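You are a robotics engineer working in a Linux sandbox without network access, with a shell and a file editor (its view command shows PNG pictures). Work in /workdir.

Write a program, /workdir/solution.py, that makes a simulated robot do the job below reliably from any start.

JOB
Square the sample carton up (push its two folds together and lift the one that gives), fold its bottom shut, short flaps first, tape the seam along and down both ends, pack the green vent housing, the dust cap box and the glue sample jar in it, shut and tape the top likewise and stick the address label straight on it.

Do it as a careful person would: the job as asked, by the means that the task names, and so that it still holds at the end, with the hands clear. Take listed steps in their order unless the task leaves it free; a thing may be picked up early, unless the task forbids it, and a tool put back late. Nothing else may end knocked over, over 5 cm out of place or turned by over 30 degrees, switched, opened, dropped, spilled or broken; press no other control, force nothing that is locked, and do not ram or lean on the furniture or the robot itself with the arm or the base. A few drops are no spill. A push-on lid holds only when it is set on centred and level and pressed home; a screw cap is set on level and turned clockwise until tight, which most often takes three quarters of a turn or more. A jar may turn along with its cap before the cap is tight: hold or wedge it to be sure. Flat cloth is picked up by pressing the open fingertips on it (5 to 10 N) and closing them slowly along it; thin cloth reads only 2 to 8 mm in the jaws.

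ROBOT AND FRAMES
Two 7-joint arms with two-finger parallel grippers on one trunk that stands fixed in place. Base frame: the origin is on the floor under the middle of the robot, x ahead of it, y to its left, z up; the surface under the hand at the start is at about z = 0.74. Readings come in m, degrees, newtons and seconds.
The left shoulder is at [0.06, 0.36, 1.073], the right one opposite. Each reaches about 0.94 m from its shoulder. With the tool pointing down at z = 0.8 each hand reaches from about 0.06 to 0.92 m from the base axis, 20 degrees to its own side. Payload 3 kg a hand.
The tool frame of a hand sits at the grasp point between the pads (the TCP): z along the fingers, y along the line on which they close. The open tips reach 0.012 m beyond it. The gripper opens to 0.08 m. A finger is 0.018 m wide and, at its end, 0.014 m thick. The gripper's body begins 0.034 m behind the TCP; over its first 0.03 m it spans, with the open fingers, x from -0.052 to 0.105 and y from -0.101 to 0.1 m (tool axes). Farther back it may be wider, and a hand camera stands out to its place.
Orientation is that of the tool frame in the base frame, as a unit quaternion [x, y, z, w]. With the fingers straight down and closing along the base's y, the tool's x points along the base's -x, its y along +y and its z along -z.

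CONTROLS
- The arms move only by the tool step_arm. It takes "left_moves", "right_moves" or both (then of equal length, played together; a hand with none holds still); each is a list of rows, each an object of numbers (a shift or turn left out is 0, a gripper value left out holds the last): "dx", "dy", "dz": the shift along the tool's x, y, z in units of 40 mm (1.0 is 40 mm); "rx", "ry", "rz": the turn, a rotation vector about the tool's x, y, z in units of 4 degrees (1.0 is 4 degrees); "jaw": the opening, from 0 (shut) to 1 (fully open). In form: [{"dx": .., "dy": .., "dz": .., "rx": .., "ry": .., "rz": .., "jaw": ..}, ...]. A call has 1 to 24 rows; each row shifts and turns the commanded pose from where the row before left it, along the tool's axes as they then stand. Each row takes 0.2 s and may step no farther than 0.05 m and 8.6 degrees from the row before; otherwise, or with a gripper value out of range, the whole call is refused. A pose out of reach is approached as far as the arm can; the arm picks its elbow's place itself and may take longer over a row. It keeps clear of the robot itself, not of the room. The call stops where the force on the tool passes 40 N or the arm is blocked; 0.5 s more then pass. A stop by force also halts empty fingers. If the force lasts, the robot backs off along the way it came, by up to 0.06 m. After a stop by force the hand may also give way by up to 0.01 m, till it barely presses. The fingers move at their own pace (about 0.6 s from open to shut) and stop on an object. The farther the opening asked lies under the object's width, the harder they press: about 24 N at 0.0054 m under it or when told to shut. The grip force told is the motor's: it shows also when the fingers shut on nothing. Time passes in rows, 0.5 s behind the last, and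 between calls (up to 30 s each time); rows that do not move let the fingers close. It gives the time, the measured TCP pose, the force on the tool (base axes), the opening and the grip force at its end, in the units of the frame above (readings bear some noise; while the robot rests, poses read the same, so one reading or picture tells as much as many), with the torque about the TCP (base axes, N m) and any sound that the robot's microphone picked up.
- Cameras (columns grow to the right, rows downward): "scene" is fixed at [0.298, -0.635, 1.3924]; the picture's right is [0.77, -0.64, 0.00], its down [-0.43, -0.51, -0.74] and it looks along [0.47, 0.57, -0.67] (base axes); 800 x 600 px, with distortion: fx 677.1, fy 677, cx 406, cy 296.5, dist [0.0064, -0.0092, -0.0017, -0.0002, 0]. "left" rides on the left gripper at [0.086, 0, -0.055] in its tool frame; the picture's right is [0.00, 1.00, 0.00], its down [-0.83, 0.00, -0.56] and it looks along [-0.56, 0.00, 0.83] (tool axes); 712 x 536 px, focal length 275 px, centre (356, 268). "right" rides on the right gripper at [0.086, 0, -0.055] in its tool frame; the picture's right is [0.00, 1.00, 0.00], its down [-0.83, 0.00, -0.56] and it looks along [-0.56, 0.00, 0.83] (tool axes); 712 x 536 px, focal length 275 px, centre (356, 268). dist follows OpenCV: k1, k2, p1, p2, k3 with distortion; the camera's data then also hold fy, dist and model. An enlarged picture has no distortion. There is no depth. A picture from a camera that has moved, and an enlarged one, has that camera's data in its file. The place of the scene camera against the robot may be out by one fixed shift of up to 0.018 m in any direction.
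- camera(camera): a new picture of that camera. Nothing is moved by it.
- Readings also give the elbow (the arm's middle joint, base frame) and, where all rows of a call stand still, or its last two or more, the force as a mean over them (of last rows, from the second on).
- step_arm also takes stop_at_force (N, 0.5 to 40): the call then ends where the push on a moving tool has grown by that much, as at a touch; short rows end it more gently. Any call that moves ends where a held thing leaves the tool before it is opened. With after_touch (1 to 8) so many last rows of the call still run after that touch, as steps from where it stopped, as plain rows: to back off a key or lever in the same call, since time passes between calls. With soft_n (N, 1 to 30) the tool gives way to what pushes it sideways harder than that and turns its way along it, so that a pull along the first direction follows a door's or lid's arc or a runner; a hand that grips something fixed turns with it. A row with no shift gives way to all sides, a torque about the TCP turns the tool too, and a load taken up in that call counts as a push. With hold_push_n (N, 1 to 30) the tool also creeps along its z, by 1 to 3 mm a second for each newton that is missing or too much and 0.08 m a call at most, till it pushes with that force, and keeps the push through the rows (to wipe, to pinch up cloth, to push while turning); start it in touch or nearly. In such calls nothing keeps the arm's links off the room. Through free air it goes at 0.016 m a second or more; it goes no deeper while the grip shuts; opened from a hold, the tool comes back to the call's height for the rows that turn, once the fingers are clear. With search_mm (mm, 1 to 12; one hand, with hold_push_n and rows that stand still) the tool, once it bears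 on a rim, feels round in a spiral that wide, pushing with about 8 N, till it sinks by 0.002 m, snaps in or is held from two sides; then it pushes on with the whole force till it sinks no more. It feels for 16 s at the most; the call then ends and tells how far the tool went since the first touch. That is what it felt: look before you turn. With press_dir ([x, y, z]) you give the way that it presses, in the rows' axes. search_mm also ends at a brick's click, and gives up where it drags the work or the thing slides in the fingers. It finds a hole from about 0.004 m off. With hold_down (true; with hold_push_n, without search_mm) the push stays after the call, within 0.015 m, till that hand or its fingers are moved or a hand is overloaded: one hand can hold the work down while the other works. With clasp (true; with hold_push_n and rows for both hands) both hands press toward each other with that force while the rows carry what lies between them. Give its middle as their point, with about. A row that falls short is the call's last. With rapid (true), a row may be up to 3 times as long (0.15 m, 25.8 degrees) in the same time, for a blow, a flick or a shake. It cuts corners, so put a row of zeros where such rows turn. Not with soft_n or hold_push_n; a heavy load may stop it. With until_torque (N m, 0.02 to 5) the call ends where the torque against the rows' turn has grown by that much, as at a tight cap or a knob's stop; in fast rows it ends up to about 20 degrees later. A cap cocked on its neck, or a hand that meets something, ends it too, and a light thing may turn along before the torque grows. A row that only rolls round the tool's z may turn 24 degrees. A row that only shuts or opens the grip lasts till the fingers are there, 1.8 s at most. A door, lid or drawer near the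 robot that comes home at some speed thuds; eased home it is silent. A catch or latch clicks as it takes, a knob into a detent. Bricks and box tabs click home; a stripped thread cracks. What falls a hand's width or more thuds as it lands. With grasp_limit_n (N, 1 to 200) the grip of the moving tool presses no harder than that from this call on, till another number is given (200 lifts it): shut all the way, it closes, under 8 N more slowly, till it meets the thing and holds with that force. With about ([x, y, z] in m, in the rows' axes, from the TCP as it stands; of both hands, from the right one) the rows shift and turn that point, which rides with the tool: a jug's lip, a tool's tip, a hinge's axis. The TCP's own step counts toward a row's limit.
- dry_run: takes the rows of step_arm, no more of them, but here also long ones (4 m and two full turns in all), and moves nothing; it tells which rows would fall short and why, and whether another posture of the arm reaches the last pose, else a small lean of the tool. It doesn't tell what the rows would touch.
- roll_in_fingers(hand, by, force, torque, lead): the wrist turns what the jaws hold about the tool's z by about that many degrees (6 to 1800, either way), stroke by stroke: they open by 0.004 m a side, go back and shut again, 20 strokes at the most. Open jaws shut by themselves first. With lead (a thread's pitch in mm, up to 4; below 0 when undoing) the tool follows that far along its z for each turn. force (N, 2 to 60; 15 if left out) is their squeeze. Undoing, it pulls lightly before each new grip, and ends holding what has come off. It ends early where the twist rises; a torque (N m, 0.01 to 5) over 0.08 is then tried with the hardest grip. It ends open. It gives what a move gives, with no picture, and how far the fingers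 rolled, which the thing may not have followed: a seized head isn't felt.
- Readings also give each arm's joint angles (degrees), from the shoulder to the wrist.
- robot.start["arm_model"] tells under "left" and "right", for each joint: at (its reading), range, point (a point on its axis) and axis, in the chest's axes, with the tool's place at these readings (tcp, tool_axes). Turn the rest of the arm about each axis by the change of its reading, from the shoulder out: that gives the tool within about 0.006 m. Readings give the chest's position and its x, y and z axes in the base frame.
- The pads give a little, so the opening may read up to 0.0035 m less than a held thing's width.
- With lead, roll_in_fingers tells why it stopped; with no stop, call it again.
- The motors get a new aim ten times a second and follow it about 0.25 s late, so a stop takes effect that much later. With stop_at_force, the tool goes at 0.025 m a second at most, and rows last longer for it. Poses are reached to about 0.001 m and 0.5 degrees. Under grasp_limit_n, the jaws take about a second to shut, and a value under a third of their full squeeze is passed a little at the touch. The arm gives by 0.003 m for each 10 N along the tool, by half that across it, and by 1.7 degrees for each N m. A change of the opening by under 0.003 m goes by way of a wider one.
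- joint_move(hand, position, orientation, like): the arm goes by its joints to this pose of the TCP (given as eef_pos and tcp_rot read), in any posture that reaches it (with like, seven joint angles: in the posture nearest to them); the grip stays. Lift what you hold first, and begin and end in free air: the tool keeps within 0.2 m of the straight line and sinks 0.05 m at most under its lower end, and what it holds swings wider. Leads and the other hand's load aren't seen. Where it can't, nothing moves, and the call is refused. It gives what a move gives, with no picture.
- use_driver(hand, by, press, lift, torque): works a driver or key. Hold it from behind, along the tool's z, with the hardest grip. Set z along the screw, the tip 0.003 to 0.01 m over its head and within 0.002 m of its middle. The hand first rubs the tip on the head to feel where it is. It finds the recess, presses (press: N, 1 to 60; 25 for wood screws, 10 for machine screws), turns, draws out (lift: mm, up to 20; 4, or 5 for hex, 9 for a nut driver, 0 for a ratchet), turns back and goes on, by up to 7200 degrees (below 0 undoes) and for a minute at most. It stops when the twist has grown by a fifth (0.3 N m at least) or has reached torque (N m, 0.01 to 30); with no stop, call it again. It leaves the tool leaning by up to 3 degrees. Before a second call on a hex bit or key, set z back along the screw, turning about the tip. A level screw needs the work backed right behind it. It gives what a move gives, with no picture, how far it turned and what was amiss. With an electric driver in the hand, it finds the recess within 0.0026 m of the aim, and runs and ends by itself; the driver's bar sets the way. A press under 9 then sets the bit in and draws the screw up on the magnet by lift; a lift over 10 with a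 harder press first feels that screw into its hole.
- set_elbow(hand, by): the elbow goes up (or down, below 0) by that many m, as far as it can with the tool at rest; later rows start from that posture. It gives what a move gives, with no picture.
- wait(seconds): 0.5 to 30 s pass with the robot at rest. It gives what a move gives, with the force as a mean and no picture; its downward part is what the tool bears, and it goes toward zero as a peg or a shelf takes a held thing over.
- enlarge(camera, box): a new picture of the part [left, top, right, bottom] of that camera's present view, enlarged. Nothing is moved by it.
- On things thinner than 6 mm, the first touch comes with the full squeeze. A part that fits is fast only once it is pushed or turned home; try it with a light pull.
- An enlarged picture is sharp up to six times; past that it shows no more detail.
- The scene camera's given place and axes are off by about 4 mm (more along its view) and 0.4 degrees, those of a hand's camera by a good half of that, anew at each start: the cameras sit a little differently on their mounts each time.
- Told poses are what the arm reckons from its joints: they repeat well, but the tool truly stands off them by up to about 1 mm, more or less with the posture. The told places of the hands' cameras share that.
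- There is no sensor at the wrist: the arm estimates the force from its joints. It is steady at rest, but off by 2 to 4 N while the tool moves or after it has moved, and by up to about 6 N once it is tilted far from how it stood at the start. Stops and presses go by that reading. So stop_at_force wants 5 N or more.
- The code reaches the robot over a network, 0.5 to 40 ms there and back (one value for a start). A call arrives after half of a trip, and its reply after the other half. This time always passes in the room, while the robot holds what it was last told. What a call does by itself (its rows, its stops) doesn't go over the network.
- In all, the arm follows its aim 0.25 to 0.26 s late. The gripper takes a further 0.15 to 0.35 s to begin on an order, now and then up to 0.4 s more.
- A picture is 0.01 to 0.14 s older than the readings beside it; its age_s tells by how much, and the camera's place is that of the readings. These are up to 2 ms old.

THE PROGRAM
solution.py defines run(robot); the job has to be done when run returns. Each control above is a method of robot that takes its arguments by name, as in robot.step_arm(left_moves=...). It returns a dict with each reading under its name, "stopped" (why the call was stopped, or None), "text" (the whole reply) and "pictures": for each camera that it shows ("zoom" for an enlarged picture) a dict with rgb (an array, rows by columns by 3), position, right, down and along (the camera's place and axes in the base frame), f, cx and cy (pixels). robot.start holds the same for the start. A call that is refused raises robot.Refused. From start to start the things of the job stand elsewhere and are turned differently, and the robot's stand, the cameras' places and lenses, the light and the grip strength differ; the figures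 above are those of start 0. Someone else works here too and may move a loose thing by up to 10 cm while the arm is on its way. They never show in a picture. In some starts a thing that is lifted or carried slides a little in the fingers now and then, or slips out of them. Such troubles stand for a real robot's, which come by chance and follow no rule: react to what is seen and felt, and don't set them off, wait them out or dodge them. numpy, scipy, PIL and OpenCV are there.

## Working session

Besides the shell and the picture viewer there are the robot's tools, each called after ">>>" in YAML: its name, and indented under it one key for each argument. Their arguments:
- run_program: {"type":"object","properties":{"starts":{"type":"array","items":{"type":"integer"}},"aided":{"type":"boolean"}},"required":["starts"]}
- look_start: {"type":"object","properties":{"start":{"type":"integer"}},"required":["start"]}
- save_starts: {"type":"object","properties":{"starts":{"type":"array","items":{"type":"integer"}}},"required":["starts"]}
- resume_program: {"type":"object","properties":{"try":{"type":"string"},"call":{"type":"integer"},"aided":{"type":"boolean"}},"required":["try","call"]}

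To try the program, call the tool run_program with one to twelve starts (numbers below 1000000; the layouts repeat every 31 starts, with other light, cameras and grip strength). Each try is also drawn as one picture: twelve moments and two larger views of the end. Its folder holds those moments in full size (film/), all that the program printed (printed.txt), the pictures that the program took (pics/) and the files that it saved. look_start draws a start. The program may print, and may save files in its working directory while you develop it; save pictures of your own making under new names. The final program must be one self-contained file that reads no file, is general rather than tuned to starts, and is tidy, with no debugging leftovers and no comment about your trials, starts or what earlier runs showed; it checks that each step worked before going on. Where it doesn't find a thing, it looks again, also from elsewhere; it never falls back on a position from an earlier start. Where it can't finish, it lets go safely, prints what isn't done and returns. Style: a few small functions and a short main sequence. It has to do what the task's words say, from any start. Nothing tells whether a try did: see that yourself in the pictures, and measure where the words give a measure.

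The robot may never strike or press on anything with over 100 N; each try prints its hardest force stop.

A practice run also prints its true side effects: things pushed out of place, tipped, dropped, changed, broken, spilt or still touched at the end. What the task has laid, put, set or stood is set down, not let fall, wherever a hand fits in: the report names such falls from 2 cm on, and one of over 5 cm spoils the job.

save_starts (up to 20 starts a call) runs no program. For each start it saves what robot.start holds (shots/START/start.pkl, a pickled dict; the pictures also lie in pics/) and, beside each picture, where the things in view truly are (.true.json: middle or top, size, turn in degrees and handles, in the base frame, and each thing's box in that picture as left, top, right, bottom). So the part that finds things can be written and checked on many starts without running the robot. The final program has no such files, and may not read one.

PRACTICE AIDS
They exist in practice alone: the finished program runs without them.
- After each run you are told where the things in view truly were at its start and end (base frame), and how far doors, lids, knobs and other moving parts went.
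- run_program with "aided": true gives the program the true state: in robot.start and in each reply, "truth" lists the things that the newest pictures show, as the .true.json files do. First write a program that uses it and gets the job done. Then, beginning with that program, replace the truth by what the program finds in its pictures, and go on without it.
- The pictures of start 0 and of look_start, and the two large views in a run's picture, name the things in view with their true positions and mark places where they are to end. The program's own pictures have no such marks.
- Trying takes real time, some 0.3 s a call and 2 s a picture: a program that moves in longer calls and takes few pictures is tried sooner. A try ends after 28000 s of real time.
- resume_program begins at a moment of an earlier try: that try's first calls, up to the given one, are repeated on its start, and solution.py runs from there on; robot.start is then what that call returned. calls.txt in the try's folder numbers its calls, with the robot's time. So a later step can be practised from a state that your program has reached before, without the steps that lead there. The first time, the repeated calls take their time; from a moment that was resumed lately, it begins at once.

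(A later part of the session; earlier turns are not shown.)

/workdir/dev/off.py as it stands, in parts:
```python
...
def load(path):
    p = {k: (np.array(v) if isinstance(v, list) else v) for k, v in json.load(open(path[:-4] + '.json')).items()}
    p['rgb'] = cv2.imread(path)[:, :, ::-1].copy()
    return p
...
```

View /workdir/v/m.jpg

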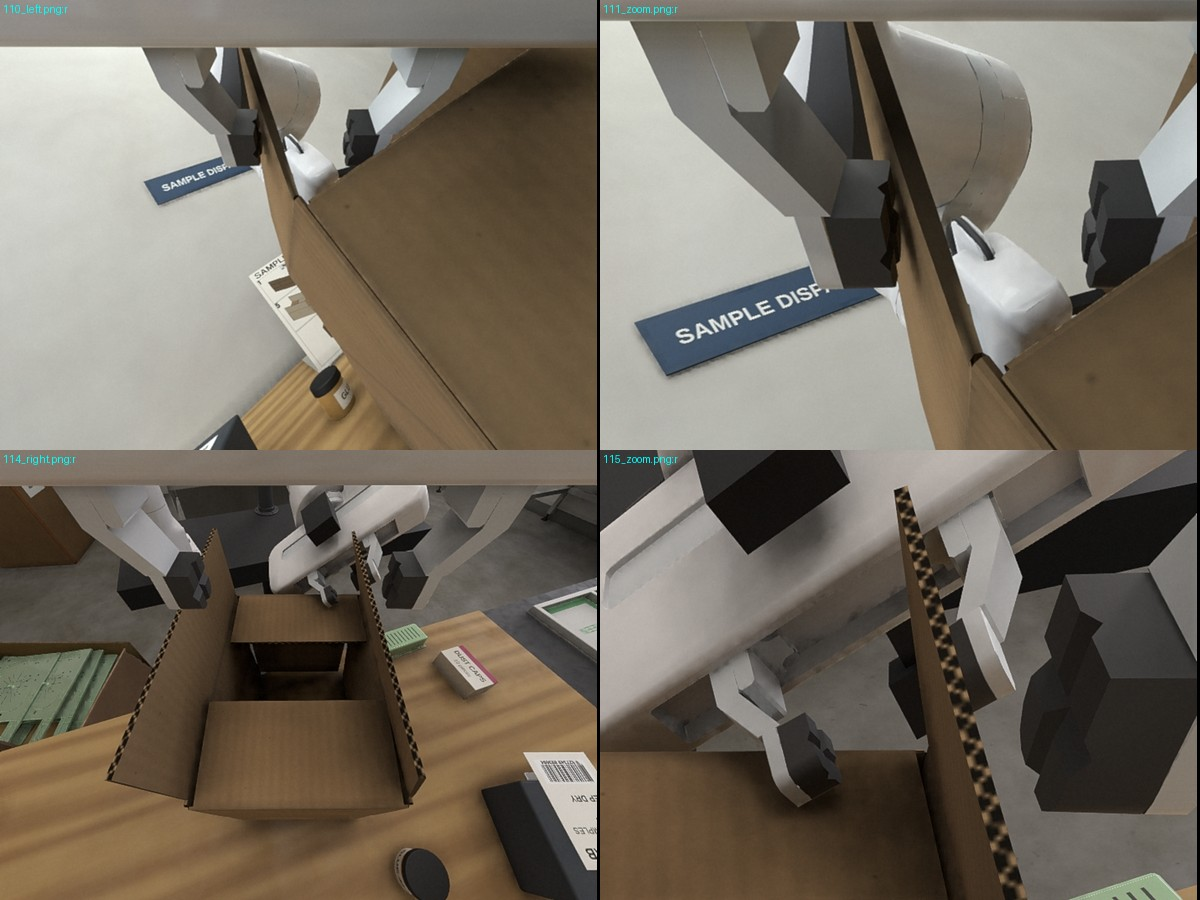

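```bash
cd /workdir && ls dev runs | head -80 && cat mk pr mo
```

```text
dev:
e1.py
e2.py
e3.py
fo.py
kin.py
lib.py
lib0.py
mont.py
off.py
sq.py
tail.py

runs:
003_start4
004_start4
005_start21
006_start21
007_start21
008_start21
009_start21
010_start21
011_start17
012_start17
013_start17
014_start17
015_start17
016_start17
017_start17
018_start17
019_start17
020_start17
021_start17
022_start17
023_start17
024_start17
025_start17
026_start17
027_start17
028_start17
029_start17
#!/bin/bash
cd /workdir; cat dev/lib.py "$@" dev/tail.py > solution.py; python3 -m py_compile solution.py
#!/bin/bash
cd /workdir; D=$(ls -d runs/* | tail -1); echo $D; cut -c1-${1:-230} $D/printed.txt | tr -d "'" | grep -v '^ *$' | tr -s ' '
#!/bin/bash
# mo cols width first [count] : montage of last run's pictures
cd /workdir; D=${D:-$(ls -d runs/* | tail -1)}; python3 dev/mont.py v/m.jpg $1 $2 $(ls $D/pics/*.png | grep -E "${G:-.}" | tail -n $3 | head -n ${4:-99} | sed -E "s/(${R:-left|right|zoom}).png/\1.png:r/")
```

```bash
cd /workdir && cat dev/lib.py && cat dev/sq.py
```

```text
import json, pickle, time
import numpy as np
import cv2
from scipy.spatial.transform import Rotation as Rot

np.set_printoptions(precision=4, suppress=True, linewidth=200)
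def rz(d): return Rot.from_euler("z", d, degrees=True).as_matrix()
def ry(d): return Rot.from_euler("y", d, degrees=True).as_matrix()
def rx(d): return Rot.from_euler("x", d, degrees=True).as_matrix()
def V(*a): return np.array(a, float)
def sin(d): return np.sin(np.radians(d))
def cos(d): return np.cos(np.radians(d))
DOWN = np.diag([-1.0, 1.0, -1.0])
TABLE = 0.74

def T(p=(0, 0, 0), R=np.eye(3)):
    M = np.eye(4); M[:3, :3] = R; M[:3, 3] = p
    return M
inv = np.linalg.inv
def ang(A, B): return np.degrees(Rot.from_matrix(A[:3, :3].T @ B[:3, :3]).magnitude())
def dist(A, B): return np.linalg.norm(A[:3, 3] - B[:3, 3])
def blend(A, B, t):
    rv = Rot.from_matrix(A[:3, :3].T @ B[:3, :3]).as_rotvec()
    return T(A[:3, 3] * (1 - t) + B[:3, 3] * t, A[:3, :3] @ Rot.from_rotvec(rv * t).as_matrix())

def proj(pic, P):
    d = np.atleast_2d(P) - pic["position"]
    z = d @ pic["along"]
    return np.stack([pic["cx"] + pic["f"] * (d @ pic["right"]) / z, pic["cy"] + pic["f"] * (d @ pic["down"]) / z], -1)

class Bot:
    def __init__(s, robot):
        s.robot = robot; s.r = robot.start; s.n = 0
        s.cmd = {h: s.pose(h) for h in ("left", "right")}
        s.T = {}
        s.upd(s.r)
    def upd(s, r):
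        s.fresh = {t["name"].replace("sample carton ", ""): t for t in r.get("truth", [])}
        s.T.update(s.fresh)
    def call(s, name, **kw):
        r = getattr(s.robot, name)(**kw); s.n += 1
        if "left_eef_pos" in r: s.r = r
        s.upd(r)
        return r
    def pose(s, h): return T(s.r[h + "_eef_pos"], Rot.from_quat(s.r[h + "_tcp_rot"]).as_matrix())
    def force(s, h): return np.array(s.r[h + "_force"])
    def sync(s, *hs):
        for h in hs or ("left", "right"): s.cmd[h] = s.pose(h)
    def go(s, left=None, right=None, jaw=None, step=0.04, turn=8, hold=0, tag="", **kw):
        P = {h: ([w] if isinstance(w, np.ndarray) else list(w)) for h, w in (("left", left), ("right", right)) if w is not None}
        jaws = jaw if isinstance(jaw, dict) else {h: jaw for h in P}
        cur = {h: s.cmd[h] for h in P}
        dense = {h: [] for h in P}
        for i in range(max(map(len, P.values()))):
            nxt = {h: P[h][min(i, len(P[h]) - 1)] for h in P}
            n = int(max(max(1, np.ceil(dist(cur[h], nxt[h]) / step), np.ceil(ang(cur[h], nxt[h]) / turn)) for h in P))
            for h in P: dense[h] += [blend(cur[h], nxt[h], (k + 1) / n) for k in range(n)]
            cur = nxt
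        for h in P: dense[h] += [cur[h]] * hold
        N = len(next(iter(dense.values())))
        for i in range(0, N, 24):
            args = {}
            for h in P:
                rows = []; A = s.cmd[h]
                for k, B in enumerate(dense[h][i:i + 24]):
                    D = inv(A) @ B
                    v = np.r_[D[:3, 3] / 0.04, Rot.from_matrix(D[:3, :3]).as_rotvec(degrees=True) / 4]
                    row = dict(zip(("dx", "dy", "dz", "rx", "ry", "rz"), np.round(v, 6).tolist()))
                    if jaws.get(h) is not None: row["jaw"] = float((jaws[h][min(i + k, len(jaws[h]) - 1)] if np.ndim(jaws[h]) else jaws[h]) / 0.08)
                    rows.append(row); A = B
                args[h + "_moves"] = rows; s.cmd[h] = A
            r = s.call("step_arm", **args, **kw)
            s.show(tag, P)
            if r["stopped"] or "hold_push_n" in kw or "soft_n" in kw:
                s.sync(*P)
            if "out of reach" in r["text"]: raise RuntimeError(r["text"][r["text"].index("out of reach"):][:500])
            if r["stopped"] and "as was asked" not in r["stopped"]: raise RuntimeError(r["stopped"])
            if r["stopped"]: return False
        return True
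    def show(s, tag, hs):
        r = s.r
        keys = set(k for k in r)
        extra = [l[:110] for l in r["text"].split("\n") if not (l.startswith(("left_", "right_", "chest", "clock", "stops so far")) or "joints allow" in l)]
        for h in hs:
            M = s.pose(h)
            print(f"#{s.n} {r['clock']:.0f}s {tag} {h[0]} {np.round(M[:3,3]*1000).astype(int)} e{np.round((M[:3,3]-s.cmd[h][:3,3])*1000).astype(int)} a{ang(M, s.cmd[h]):.1f} F{np.round(r[h+'_force']).astype(int)} o{r[h+'_opening']} q{np.round(r[h+'_joint angles']).astype(int)}", *extra)
    def jmove(s, h, M, like=None, tag="jm"):
        kw = dict(like=[float(x) for x in like]) if like is not None else {}
        s.call("joint_move", hand=h, position=M[:3, 3].tolist(), orientation=Rot.from_matrix(M[:3, :3]).as_quat().tolist(), **kw)
        s.cmd[h] = M; s.show(tag, [h]); s.sync(h)
    def grip(s, h, w, **kw): s.go(**{h: s.cmd[h]}, jaw=w, tag="grip", **kw); return s.r[h + "_opening"]
    def pic(s, cam): return s.call("camera", camera=cam)["pictures"][cam]
    def zoom(s, cam, P, half):
        if cam == "scene":
            if not hasattr(s, "scene"): s.scene = s.pic("scene")
            pic = s.scene; H, W = 600, 800
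        else:
            M = s.pose(cam); H, W = 536, 712; R = M[:3, :3]
            pic = dict(position=M[:3, 3] + R @ V(.086, 0, -.055), right=R[:, 1], down=R @ V(-.827, 0, -.562), along=R @ V(-.562, 0, .827), f=275, cx=356, cy=268)
        u, v = proj(pic, P)[0]
        k = half * pic["f"] / ((np.array(P) - pic["position"]) @ pic["along"])
        box = [int(max(0, u - k)), int(max(0, v - k * .75)), int(min(W, u + k)), int(min(H, v + k * .75))]
        try: return s.call("enlarge", camera=cam, box=box)["pictures"]["zoom"]
        except s.robot.Refused as e: print("zoom refused", e)
    def state(s, tag=""):
        F = s.fresh
        c = F.get("sample carton")
        g = lambda n: f"{F[n]['now']:.1f}" if n in F else "?"
        print("   ST", tag, (c["centre"], c["yaw"], c["tilt"]) if c else None, "wall", g("left wall") if "left wall" in F else g("right wall"),
              *[e + "(l,r,f,b) " + " ".join(g(f"{w} {e} flap") for w in ("left", "right", "front", "back")) for e in ("bottom", "top")])

ROLLER = V(.1405, -.0495, 0)
H = T([-.04, -.017, 0], DOWN)
def gun_at(p, phi, yaw=0):
    # travel along -X (turned by yaw); phi: forward lean
    R0 = np.column_stack([V(0, 0, -1), V(1, 0, 0), V(0, -1, 0)])
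    return T(p, rz(yaw) @ ry(-phi) @ R0) @ T(-ROLLER)

def cframe(b):
    c = b.T["sample carton"]
    return T([c["centre"][0], c["centre"][1], TABLE], rz(c["yaw"] + 90))

def drag(b, C, C1):
    at = lambda C, z: C @ T([0, -.11, z + .012], DOWN)
    b.go(right=at(C, .06), jaw=.08)
    b.go(right=at(C, .018), step=.02)
    b.go(right=at(C, .007), step=.004, hold=1, tag="press")
    b.go(right=at(C1, .007), step=.008, turn=2, tag="drag"); b.state()
    b.go(right=at(C1, .06))

def lstop(C, t, y=.1205, z=.001):
    return C @ T([0, y, z + .018 * sin(t)], rx(-t) @ rz(-90) @ DOWN) @ T([.009, 0, -.012])
def rside(C, y, z, t=0):
    return C @ T([0, y, z], rx(t) @ rz(90) @ DOWN) @ T([.009, 0, -.012])
def rpad(C, y, z, t):
    return C @ T([0, y, z], rx(t) @ DOWN) @ T([0, .04, -.012])
def rtop(C, a, dz, t):
    return C @ T([0, -.12 - .16 * cos(a) + .078, .006 + .16 * sin(a) + dz], rx(t) @ DOWN) @ T([0, -.04, -.012])

def stage1(b, C):
    b.go(left=lstop(C, 0, .135, .08), right=rside(C, -.292, .08), jaw=.05)
    b.go(left=lstop(C, 0, .135, .015), right=rside(C, -.292, .015))
    b.go(left=lstop(C, 0, .135, -.001), right=rside(C, -.292, .001), step=.006)
    b.go(left=lstop(C, 0, .117, -.001), right=rside(C, -.277, .001), step=.004, tag="touch")
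    b.go(right=rside(C, -.277, .008))
    b.go(left=lstop(C, 0, .107, -.001), right=rside(C, -.267, .008), step=.003, hold=2, tag="push"); b.state()
    def both(a):
        over = np.interp(a, [5, 12, 25, 50, 90], [.013, .009, .005, .003, .002])
        return (lstop(C, np.interp(a, [20, 65], [0, 34]), .12 + .003 * sin(a) - over, np.interp(a, [20, 65], [-.001, .001])),
                rside(C, -.12 - .16 * cos(a) - .003 * sin(a) + over, .16 * sin(a) - np.interp(a, [5, 25], [.004, .008])))
    for aa in (np.arange(6, 21, 2), np.arange(20, 61, 4), np.arange(60, 85, 4), np.arange(80, 49, -5), np.arange(50, 34, -5), np.arange(35, 19, -5)):
        L, R = zip(*[both(a) for a in aa])
        b.go(left=L, right=R, tag="arc"); b.state()
    b.go(right=[rside(C, -.29, .06), rside(C, -.29, .16)]); b.state()

def palm(M, s, half, t, th=0):
    # fingertips on the wall at y = s*half of frame M; camera outward; t: tilt from the wall
    return M @ T([0, 0, 0], ry(th)) @ T([0, s * half, 0], rx(-s * t) @ rz(-s * 90) @ DOWN) @ T([.009 * np.clip((90 - t) / 10, -1, 1), 0, -.012])

def tube(b):
    c = lambda n: np.array(b.T[n]["centre"])
    print("   fresh", [k for k in b.fresh if "wall" in k or k == "sample carton"])
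    return (c("sample carton") + c("back wall")) / 2

def upend(b, C):
    c = tube(b)
    M = T(c, C[:3, :3])
    both = lambda M, half, t=48, th=-45: dict(left=palm(M, 1, half, t, th), right=palm(M, -1, half, t, th))
    b.go(**both(T([0, 0, .12]) @ M, .2, 20, 0), jaw=.04)
    b.go(**both(T([0, 0, .08]) @ M, .15))
    b.go(**both(M, .14))
    b.go(**both(M, .118), step=.005, tag="clasp"); b.state()
    path = [both(T([0, 0, .085]) @ M @ T(R=ry(a)), .118) for a in np.arange(0, 91, 5)]
    b.go(left=[p["left"] for p in path], right=[p["right"] for p in path], step=.02, tag="turn"); b.state()
    b.pic("scene")
    M = T([c[0], c[1], TABLE + .132], M[:3, :3] @ ry(90))
    b.go(**both(M, .118), step=.008, tag="down"); b.state()
    b.go(**both(M, .15), step=.008); b.state()
    b.go(**both(T([0, 0, .08]) @ M, .19))
    b.go(**both(T([0, 0, .2]) @ M, .19, 0, -90))
```

```bash
cd /workdir && cat dev/fo.py && cat dev/e1.py && cat dev/off.py
```

```text
def bframe(b):
    # carton frame on the table: +y along the seam toward the left hand
    c = lambda n: np.array(b.T[n]["centre"])
    i = b.T["inside"]; yaw = (b.T["sample carton"]["yaw"] + 90 + 45) % 180 - 45
    F = b.fresh
    if "left wall" in F and "right wall" in F:
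        m = (c("left wall") + c("right wall")) / 2; d = c("left wall") - c("right wall")
        yaw = (np.degrees(np.arctan2(d[1], d[0])) - 90 + 45) % 180 - 45
    else: m = i["top"]; print("   (from inside)")
    print("   B", np.round(m, 4), round(yaw, 1))
    return T([m[0], m[1], TABLE], rz(yaw))

def swing(b, B0, B1):
    at = lambda B, z: B @ T([0, -.1215, z], DOWN)
    b.go(right=at(B0, .3), jaw=.03)
    b.go(right=at(B0, .238), step=.02)
    b.grip("right", 0)
    b.go(right=[at(blend(B0, B1, t), .24) for t in np.linspace(0, 1, 20)], tag="swing"); b.state()
    b.grip("right", .03)
    b.go(right=at(B1, .3))

def endpush(B, s, hz, a, r):
    # inner fingertip on the short flap at end s, flap angle a
    y = .12 - r * sin(a) + .003 * cos(a); z = hz + r * cos(a) + .003 * sin(a)
    return B @ T([0, s * y, z], rx(-s * np.interp(a, [10, 80], [0, 10])) @ DOWN) @ T([0, s * np.interp(a, [70, 95], [.054, .042]), -.012])

def sidepush(B, s, y, hz, a, r):
    x = .08 - r * sin(a) + .003 * cos(a); z = hz + r * cos(a) + .003 * sin(a)
    return B @ T([s * (x + np.interp(a, [80, 100], [.054, .04])), y, z + .012], rz(-90) @ DOWN)

def sidepush(B, s, hz, a, r, t=25):
    x = .08 - r * sin(a) + .003 * cos(a); z = hz + r * cos(a) + .003 * sin(a)
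    return B @ T([s * x, 0, z], rz(-90) @ rx(-s * t) @ rz(-s * 90) @ DOWN) @ T([.009 * np.clip((90 - t - a) / 10, -1, 1), 0, -.012])

def sidepush(B, s, hz, a, r, t=25):
    x = .08 - r * sin(a) + .003 * cos(a); z = hz + r * cos(a) + .003 * sin(a)
    p = 18 if s > 0 else 0
    return B @ T([s * x, 0, z + .012 * sin(p)], rx(-p) @ rz(-90) @ rx(-s * t) @ rz(-s * 90) @ DOWN) @ T([.009 * np.clip((90 - t - a) / 10, -1, 1), 0, -.012])

def claw(B, y, z, w=.08, tau=28, t=70, x=.02):
    return B @ T([x, y, z], ry(-tau) @ rx(-t) @ rz(-90) @ DOWN) @ T([-.008, w / 2 + .011, -.011])

def straddle(B, y, z, x=0, t=40, tau=0):
    return B @ T([x, y, z], ry(-tau) @ rx(-t) @ rz(-90) @ DOWN) @ T([-.008, 0, -.011])

def swing(b, B0, B1):
    at = lambda B, z: dict(left=B @ T([0, .1215, z], DOWN), right=B @ T([0, -.1215, z], DOWN))
    b.go(**at(B0, .29), jaw=.04)
    b.go(**at(B0, .24), step=.02)
    b.go(**at(B0, .24), jaw=0, tag="pinch")
    P = [at(blend(B0, B1, t), .243) for t in np.linspace(0, 1, 12)]
    b.go(left=[p["left"] for p in P], right=[p["right"] for p in P], tag="swing")
    b.go(**at(B1, .24)); b.go(**at(B1, .24), jaw=.04); b.state()
    b.go(**at(B1, .29))

def shut(b, B, hz):
    hl = hz + .004
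    S = B @ T([-.015, 0, 0])
    out = lambda z, y=.145: S @ T([0, -y, hz + z], DOWN)
    b.go(left=straddle(S, .16, hz + .11, t=50), right=out(.11), jaw=dict(left=.08, right=0))
    b.go(left=straddle(S, .14, hz + .032, t=50), right=out(.06, .15))
    b.go(right=out(.054, .178))
    b.go(right=out(.054, .178), jaw=.08, hold=2); b.state()
    r = lambda a: np.interp(a, [0, 60], [.032, .03])
    for aa in (np.linspace(2, 20, 5), np.linspace(25, 60, 8), np.linspace(65, 102, 8)):
        b.go(left=[straddle(S, .12 - r(a) * sin(a) + .003 * cos(a) + .016 * max(0, sin(40 - a)), hz + r(a) * cos(a) + .003 * sin(a), t=50) for a in aa],
             right=[endpush(S, -1, hz, a, np.interp(a, [0, 70, 95], [.042, .038, .026])) for a in aa], tag="short"); b.state()
    b.go(left=[straddle(S, .105, hz + .025, t=50), straddle(S, .145, hz + .04, t=50), claw(B, .145, hz + .035)], step=.015); b.state()
    b.go(left=[claw(B, .12 - .026 * sin(a) + .003 * cos(a), hz + .026 * cos(a) + .003 * sin(a) - .004 * (a > 80), x=.018) for a in range(30, 101, 10)], tag="claw"); b.state()
    b.pic("left")
    def draw(a):
        d = V(.08 - .054 * sin(a) + .003 * cos(a) - .018, .004 + .054 * cos(a) + .003 * sin(a) + .001)
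        n = np.linalg.norm(d); w = np.sqrt(n * n - .021 ** 2) - .011
        return claw(B, .096, hz - .004, w, np.degrees(np.arctan2(d[1], d[0]) - np.arcsin(.021 / n)), x=.018), w
    for aa in (np.arange(0, 21, 5), np.arange(25, 46, 5)):
        P, ww = zip(*[draw(a) for a in aa])
        b.go(left=[b.cmd["left"], *P], jaw=ww, hold=2, tag="draw"); b.state()
    b.pic("right")
    up = T([0, 0, .06])
    assert b.T["back bottom flap"]["now"] > 30
    b.go(right=[out(.11), B @ T([-.1, -.12, hz + .12], DOWN), up @ sidepush(B, -1, hl, -15, .06), sidepush(B, -1, hl, -15, .06)], jaw=.06); b.state()
    R = lambda a: np.interp(a, [0, 90], [.055, .04])
    b.go(right=[sidepush(B, -1, hl, a, R(a)) for a in range(0, 61, 6)], tag="two"); b.state()
    b.go(left=[claw(B, .096, hz + .003, .03), claw(B, .135, hz + .02, .03)], step=.01); b.state()
    b.go(right=[sidepush(B, -1, hl, a, R(a)) for a in range(60, 97, 6)], tag="two"); b.state()
    b.go(left=[straddle(B, .14, hl + .075, .035), straddle(B, .09, hl + .06, .035)], jaw=.08); b.state()
    b.go(left=[straddle(B, .09, hl + .045, 0), straddle(B, .09, hl + .001, 0)], step=.006, hold=2, tag="straddle"); b.state()
    b.go(right=[up @ b.cmd["right"], T([.68, -.45, 1.0], rz(70) @ DOWN)]); b.state()

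def run(robot):
    b = Bot(robot)
    b.pic("scene"); b.pic("right")
    shut(b, bframe(b), .178)
    b.pic("left"); b.pic("right"); b.state(); bframe(b)
import json, numpy as np, cv2, sys
exec(open('/workdir/dev/lib.py').read())
def load(path):
    p = {k: (np.array(v) if isinstance(v, list) else v) for k, v in json.load(open(path[:-4] + '.json')).items()}
    p['rgb'] = cv2.imread(path)[:, :, ::-1].copy()
    return p
def ortho(pic, M, x0, x1, y0, y1, res):
    xs = np.arange(x0, x1, res); ys = np.arange(y1, y0, -res)
    X, Y = np.meshgrid(xs, ys)
    P = np.stack([X, Y, 0 * X], -1).reshape(-1, 3) @ M[:3, :3].T + M[:3, 3]
    uv = proj(pic, P).reshape(*X.shape, 2).astype(np.float32) - .5
    return cv2.remap(pic['rgb'], uv[..., 0], uv[..., 1], cv2.INTER_LINEAR)
def grid(im, x0, x1, y0, y1, res, g):
    for x in np.arange(np.ceil(x0 / g) * g, x1, g):
        u = int(round((x - x0) / res)); cv2.putText(im, f'{x*1000:.0f}', (u - 10, 12), 0, .35, (0, 255, 255))
        for y in np.arange(np.ceil(y0 / g) * g, y1, g):
            v = int(round((y1 - y) / res)); cv2.circle(im, (u, v), 1, (0, 255, 255), -1); cv2.putText(im, f'{y*1000:.0f}', (0, v + 3), 0, .35, (0, 255, 255))
    return im
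def save(p, im): cv2.imwrite(p, np.ascontiguousarray(im[:, :, ::-1]))
def ray(pic, u, v):
    d = pic['along'] + pic['right'] * (u - pic['cx']) / pic['f'] + pic['down'] * (v - pic['cy']) / pic['f']
    return d / np.linalg.norm(d)
def tri(obs):
    A = np.zeros((3, 3)); b = np.zeros(3)
    for pic, u, v in obs:
        d = ray(pic, u, v); Q = np.eye(3) - np.outer(d, d); A += Q; b += Q @ pic['position']
    return np.linalg.solve(A, b)
exec(open('/workdir/dev/kin.py').read())
```

View /workdir/start0/pics/000_scene.png

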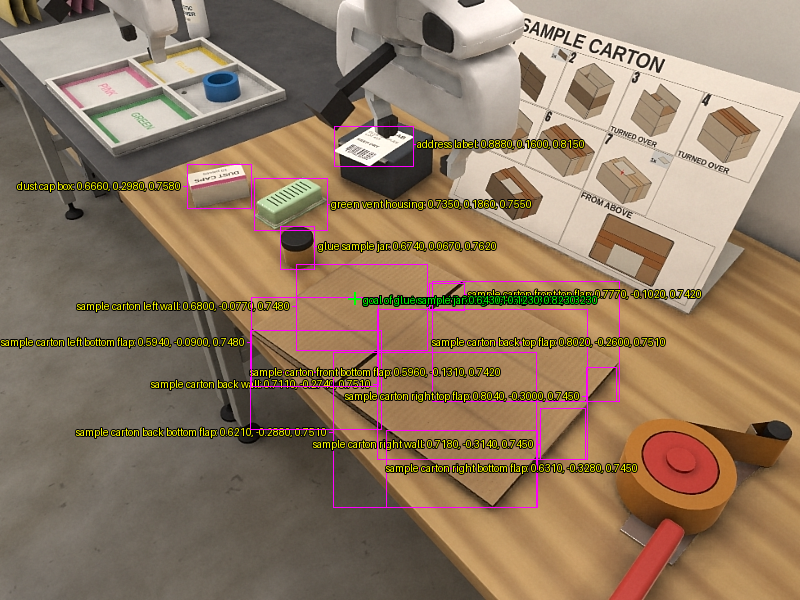

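```bash
cd /workdir && ls runs/028_start17 runs/028_start17/pics runs/028_start17/film && cut -c1-230 runs/028_start17/printed.txt | tr -d "'" | tr -s ' ' && cat shots/0/pics/*scene*.true.json | python3 -c "
import json,sys
d=json.load(sys.stdin)
for t in (d if isinstance(d,list) else d['things']): print(t)
" | cut -c1-420
```

```text
runs/028_start17:
calls.txt
film
film.png
pics
printed.txt
solution.py

runs/028_start17/film:
00_116s.png
01_116s.png
02_116s.png
03_116s.png
04_123s.png
05_123s.png
06_131s.png
07_131s.png
08_138s.png
09_138s.png
10_139s.png
11_139s.png

runs/028_start17/pics:
091_right.json
091_right.png
092_scene.json
092_scene.png
093_right.json
093_right.png
105_left.json
105_left.png
109_right.json
109_right.png
 B [ 0.68 -0.16 0.871] 68.3
#3 119s l [ 522 -115 1042] e[ 0 -1 1] a0.1 F[2 1 2] o0.0801 q[ 30 12 14 119 -86 19 98]
#3 119s r [ 810 -228 1028] e[1 0 0] a0.3 F[-2 1 -1] o0.0 q[ -4 47 25 58 -19 79 -51]
#4 120s l [ 541 -122 964] e[ 0 -1 1] a0.1 F[0 0 2] o0.0801 q[ 32 22 13 113 -102 20 113]
#4 120s r [ 814 -230 980] e[0 0 2] a0.3 F[1 0 0] o0.0 q[ -5 49 24 61 -19 73 -50]
#5 121s r [ 840 -240 972] e[0 0 0] a0.3 F[ 0 2 -4] o0.0 q[ -2 58 23 46 -20 79 -53]
#6 123s r [ 840 -241 972] e[ 0 -1 0] a0.3 F[ 2 0 -1] o0.0798 q[ -2 58 23 46 -20 79 -53]
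 ST ([0.644, -0.234, 0.871], -22.0, 90) wall 89.7 bottom(l,r,f,b) 1.0 3.4 0.1 0.0 top(l,r,f,b) -0.0 -0.0 0.4 ?
#7 124s short l [ 559 -130 962] e[-3 0 0] a0.1 F[-6 5 3] o0.0801 q[ 31 25 13 110 -100 20 110]
#7 124s short r [ 828 -237 968] e[ 2 -3 0] a0.2 F[ 5 -4 -2] o0.0792 q[ -3 55 24 52 -19 77 -52]
 ST ([0.65, -0.237, 0.872], -22.0, 90) wall 90.2 bottom(l,r,f,b) 18.8 17.2 0.0 0.0 top(l,r,f,b) -0.0 -0.0 0.4 ?
#8 126s short l [ 580 -138 952] e[-3 -1 4] a0.2 F[-7 4 10] o0.0798 q[ 31 29 12 105 -99 19 108]
#8 126s short r [ 809 -230 948] e[ 2 -3 3] a0.4 F[ 6 -3 2] o0.0795 q[ -3 56 24 52 -17 81 -53]
 ST ([0.652, -0.238, 0.871], -22.0, 90) wall 90.0 bottom(l,r,f,b) 50.3 55.6 -1.6 0.0 top(l,r,f,b) -0.0 -0.0 0.4 ?
#9 129s short l [ 586 -140 937] e[-2 -1 9] a1.3 F[-4 4 18] o0.0801 q[ 31 32 12 103 -104 19 112]
#9 129s short r [ 803 -227 925] e[ 1 -2 5] a0.4 F[ 3 -4 7] o0.0798 q[ -4 58 25 51 -15 82 -53]
 ST ([0.653, -0.238, 0.871], -22.0, 90) wall 90.3 bottom(l,r,f,b) 83.2 89.2 -1.8 -0.2 top(l,r,f,b) -0.0 -0.0 0.2 ?
#10 132s l [560 -49 988] e[-1 -1 1] a0.1 F[0 0 5] o0.0801 q[ 34 14 10 125 -130 42 117]
 ST ([0.652, -0.237, 0.871], -22.0, 90) wall 90.3 bottom(l,r,f,b) 40.7 91.3 -1.4 -0.2 top(l,r,f,b) -0.0 -0.0 -0.5 ?
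#11 134s claw l [606 -69 951] e[-1 0 5] a0.3 F[-2 2 15] o0.0795 q[ 33 25 10 115 -133 43 118]
 ST ([0.652, -0.237, 0.871], -22.0, 90) wall 90.0 bottom(l,r,f,b) 96.7 91.9 -1.4 -0.2 top(l,r,f,b) -0.0 -0.0 ? 1.7
#13 136s draw l [601 -79 950] e[1 1 4] a1.3 F[ 2 2 10] o0.0602 q[ 35 26 10 115 -130 46 112]
 ST ([0.651, -0.239, 0.871], -21.0, 90) wall 89.6 bottom(l,r,f,b) 95.7 92.3 -1.4 14.7 top(l,r,f,b) -0.0 -0.0 ? 1.1
#14 138s draw l [599 -88 949] e[2 2 8] a0.8 F[ 1 8 19] o0.0375 q[ 36 27 10 114 -128 48 108]
 ST ([0.65, -0.251, 0.871], -17.0, 90) wall 87.6 bottom(l,r,f,b) 86.5 92.4 -1.3 18.8 top(l,r,f,b) -0.0 -0.0 ? -3.0
Traceback (most recent call last):
 File "solution.py", line 216, in run
 try: _run(robot)
 ~~~~^^^^^^^
 File "solution.py", line 211, in run
 shut(b, bframe(b), .178)
 ~~~~^^^^^^^^^^^^^^^^^^^^
 File "solution.py", line 198, in shut
 assert b.T["back bottom flap"]["now"] > 30
 ^^^^^^^^^^^^^^^^^^^^^^^^^^^^^^^^^^^
AssertionError

 
{'name': 'sample carton', 'centre': [0.687, -0.116, 0.742], 'size': [0.24, 0.101, 0.004], 'yaw': -81.0, 'tilt': 0, 'foot_top_z': [0.74, 0.743]}
{'name': 'green vent housing', 'centre': [0.735, 0.186, 0.755], 'size': [0.11, 0.054, 0.03], 'yaw': 8.0, 'tilt': 0, 'foot_top_z': [0.74, 0.77], 'box': [254, 178, 327, 230]}
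{'name': 'sample carton inside', 'top': [0.643, -0.123, 0.823], 'size': [0.228, 0.148], 'yaw': -81.0}
{'name': 'dust cap box', 'centre': [0.666, 0.298, 0.758], 'size': [0.09, 0.05, 0.036], 'yaw': 162.0, 'tilt': 0, 'foot_top_z': [0.74, 0.776], 'box': [187, 164, 251, 208]}
{'name': 'glue sample jar', 'centre': [0.674, 0.067, 0.762], 'size': [0.047, 0.047, 0.045], 'yaw': 147.0, 'tilt': 0, 'foot_top_z': [0.74, 0.785], 'box': [280, 226, 314, 269]}
{'name': 'address label', 'centre': [0.888, 0.16, 0.815], 'size': [0.076, 0.114, 0.0], 'yaw': -78.0, 'tilt': 0, 'foot_top_z': [0.814, 0.816], 'box': [334, 126, 413, 166]}
{'name': 'sample carton back wall', 'centre': [0.711, -0.274, 0.751], 'moves': 'turns', 'axis': [-0.99, -0.16, 0.0], 'pivot': [0.73, -0.393, 0.749], 'now': 178.0, 'shut_open': [90.0, 0.0], 'box': [377, 309, 587, 459]}
{'name': 'sample carton back bottom flap', 'centre': [0.621, -0.288, 0.751], 'handles': [[0.595, -0.332, 0.751]], 'moves': 'turns', 'axis': [0.16, -0.99, 0.0], 'pivot': [0.661, -0.282, 0.751], 'now': 0.0, 'shut_open': [90.0, 0.0], 'box': [333, 352, 536, 507]}
{'name': 'sample carton right wall', 'centre': [0.718, -0.314, 0.745], 'moves': 'turns', 'axis': [-0.99, -0.16, 0.0], 'pivot': [0.705, -0.235, 0.743], 'now': 2.0, 'shut_open': [90.0, 0.0], 'box': [540, 408, 585, 459]}
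{'name': 'sample carton right bottom flap', 'centre': [0.631, -0.328, 0.745], 'handles': [[0.595, -0.307, 0.744]], 'moves': 'turns', 'axis': [-0.16, 0.99, -0.03], 'pivot': [0.672, -0.321, 0.745], 'now': -0.0, 'shut_open': [90.0, 0.0], 'box': [386, 430, 537, 507]}
{'name': 'sample carton front bottom flap', 'centre': [0.596, -0.131, 0.742], 'handles': [[0.559, -0.097, 0.742]], 'moves': 'turns', 'axis': [-0.16, 0.99, 0.0], 'pivot': [0.637, -0.124, 0.742], 'now': 0.0, 'shut_open': [90.0, 0.0], 'box': [250, 330, 381, 429]}
{'name': 'sample carton left wall', 'centre': [0.68, -0.077, 0.748], 'moves': 'turns', 'axis': [-0.99, -0.16, 0.0], 'pivot': [0.693, -0.156, 0.749], 'now': 2.0, 'shut_open': [90.0, 0.0], 'box': [296, 264, 427, 350]}
{'name': 'sample carton back top flap', 'centre': [0.802, -0.26, 0.751], 'handles': [[0.834, -0.255, 0.751]], 'moves': 'turns', 'axis': [-0.16, 0.99, 0.0], 'pivot': [0.762, -0.266, 0.751], 'now': 0.0, 'shut_open': [90.0, 0.0], 'box': [432, 281, 619, 401]}
{'name': 'sample carton left bottom flap', 'centre': [0.594, -0.09, 0.748], 'handles': [[0.566, -0.121, 0.749]], 'moves': 'turns', 'axis': [0.16, -0.99, 0.03], 'pivot': [0.634, -0.084, 0.748], 'now': 0.0, 'shut_open': [90.0, 0.0], 'box': [251, 297, 378, 386]}
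{'name': 'sample carton right top flap', 'centre': [0.804, -0.3, 0.745], 'handles': [[0.836, -0.295, 0.745]], 'moves': 'turns', 'axis': [0.16, -0.99, 0.03], 'pivot': [0.764, -0.307, 0.745], 'now': -0.0, 'shut_open': [90.0, 0.0], 'box': [586, 367, 616, 401]}
{'name': 'sample carton front top flap', 'centre': [0.777, -0.102, 0.742], 'handles': [[0.809, -0.097, 0.742]], 'moves': 'turns', 'axis': [0.16, -0.99, 0.0], 'pivot': [0.737, -0.108, 0.742], 'now': 0.0, 'shut_open': [90.0, 0.0], 'box': [429, 283, 464, 310]}
```

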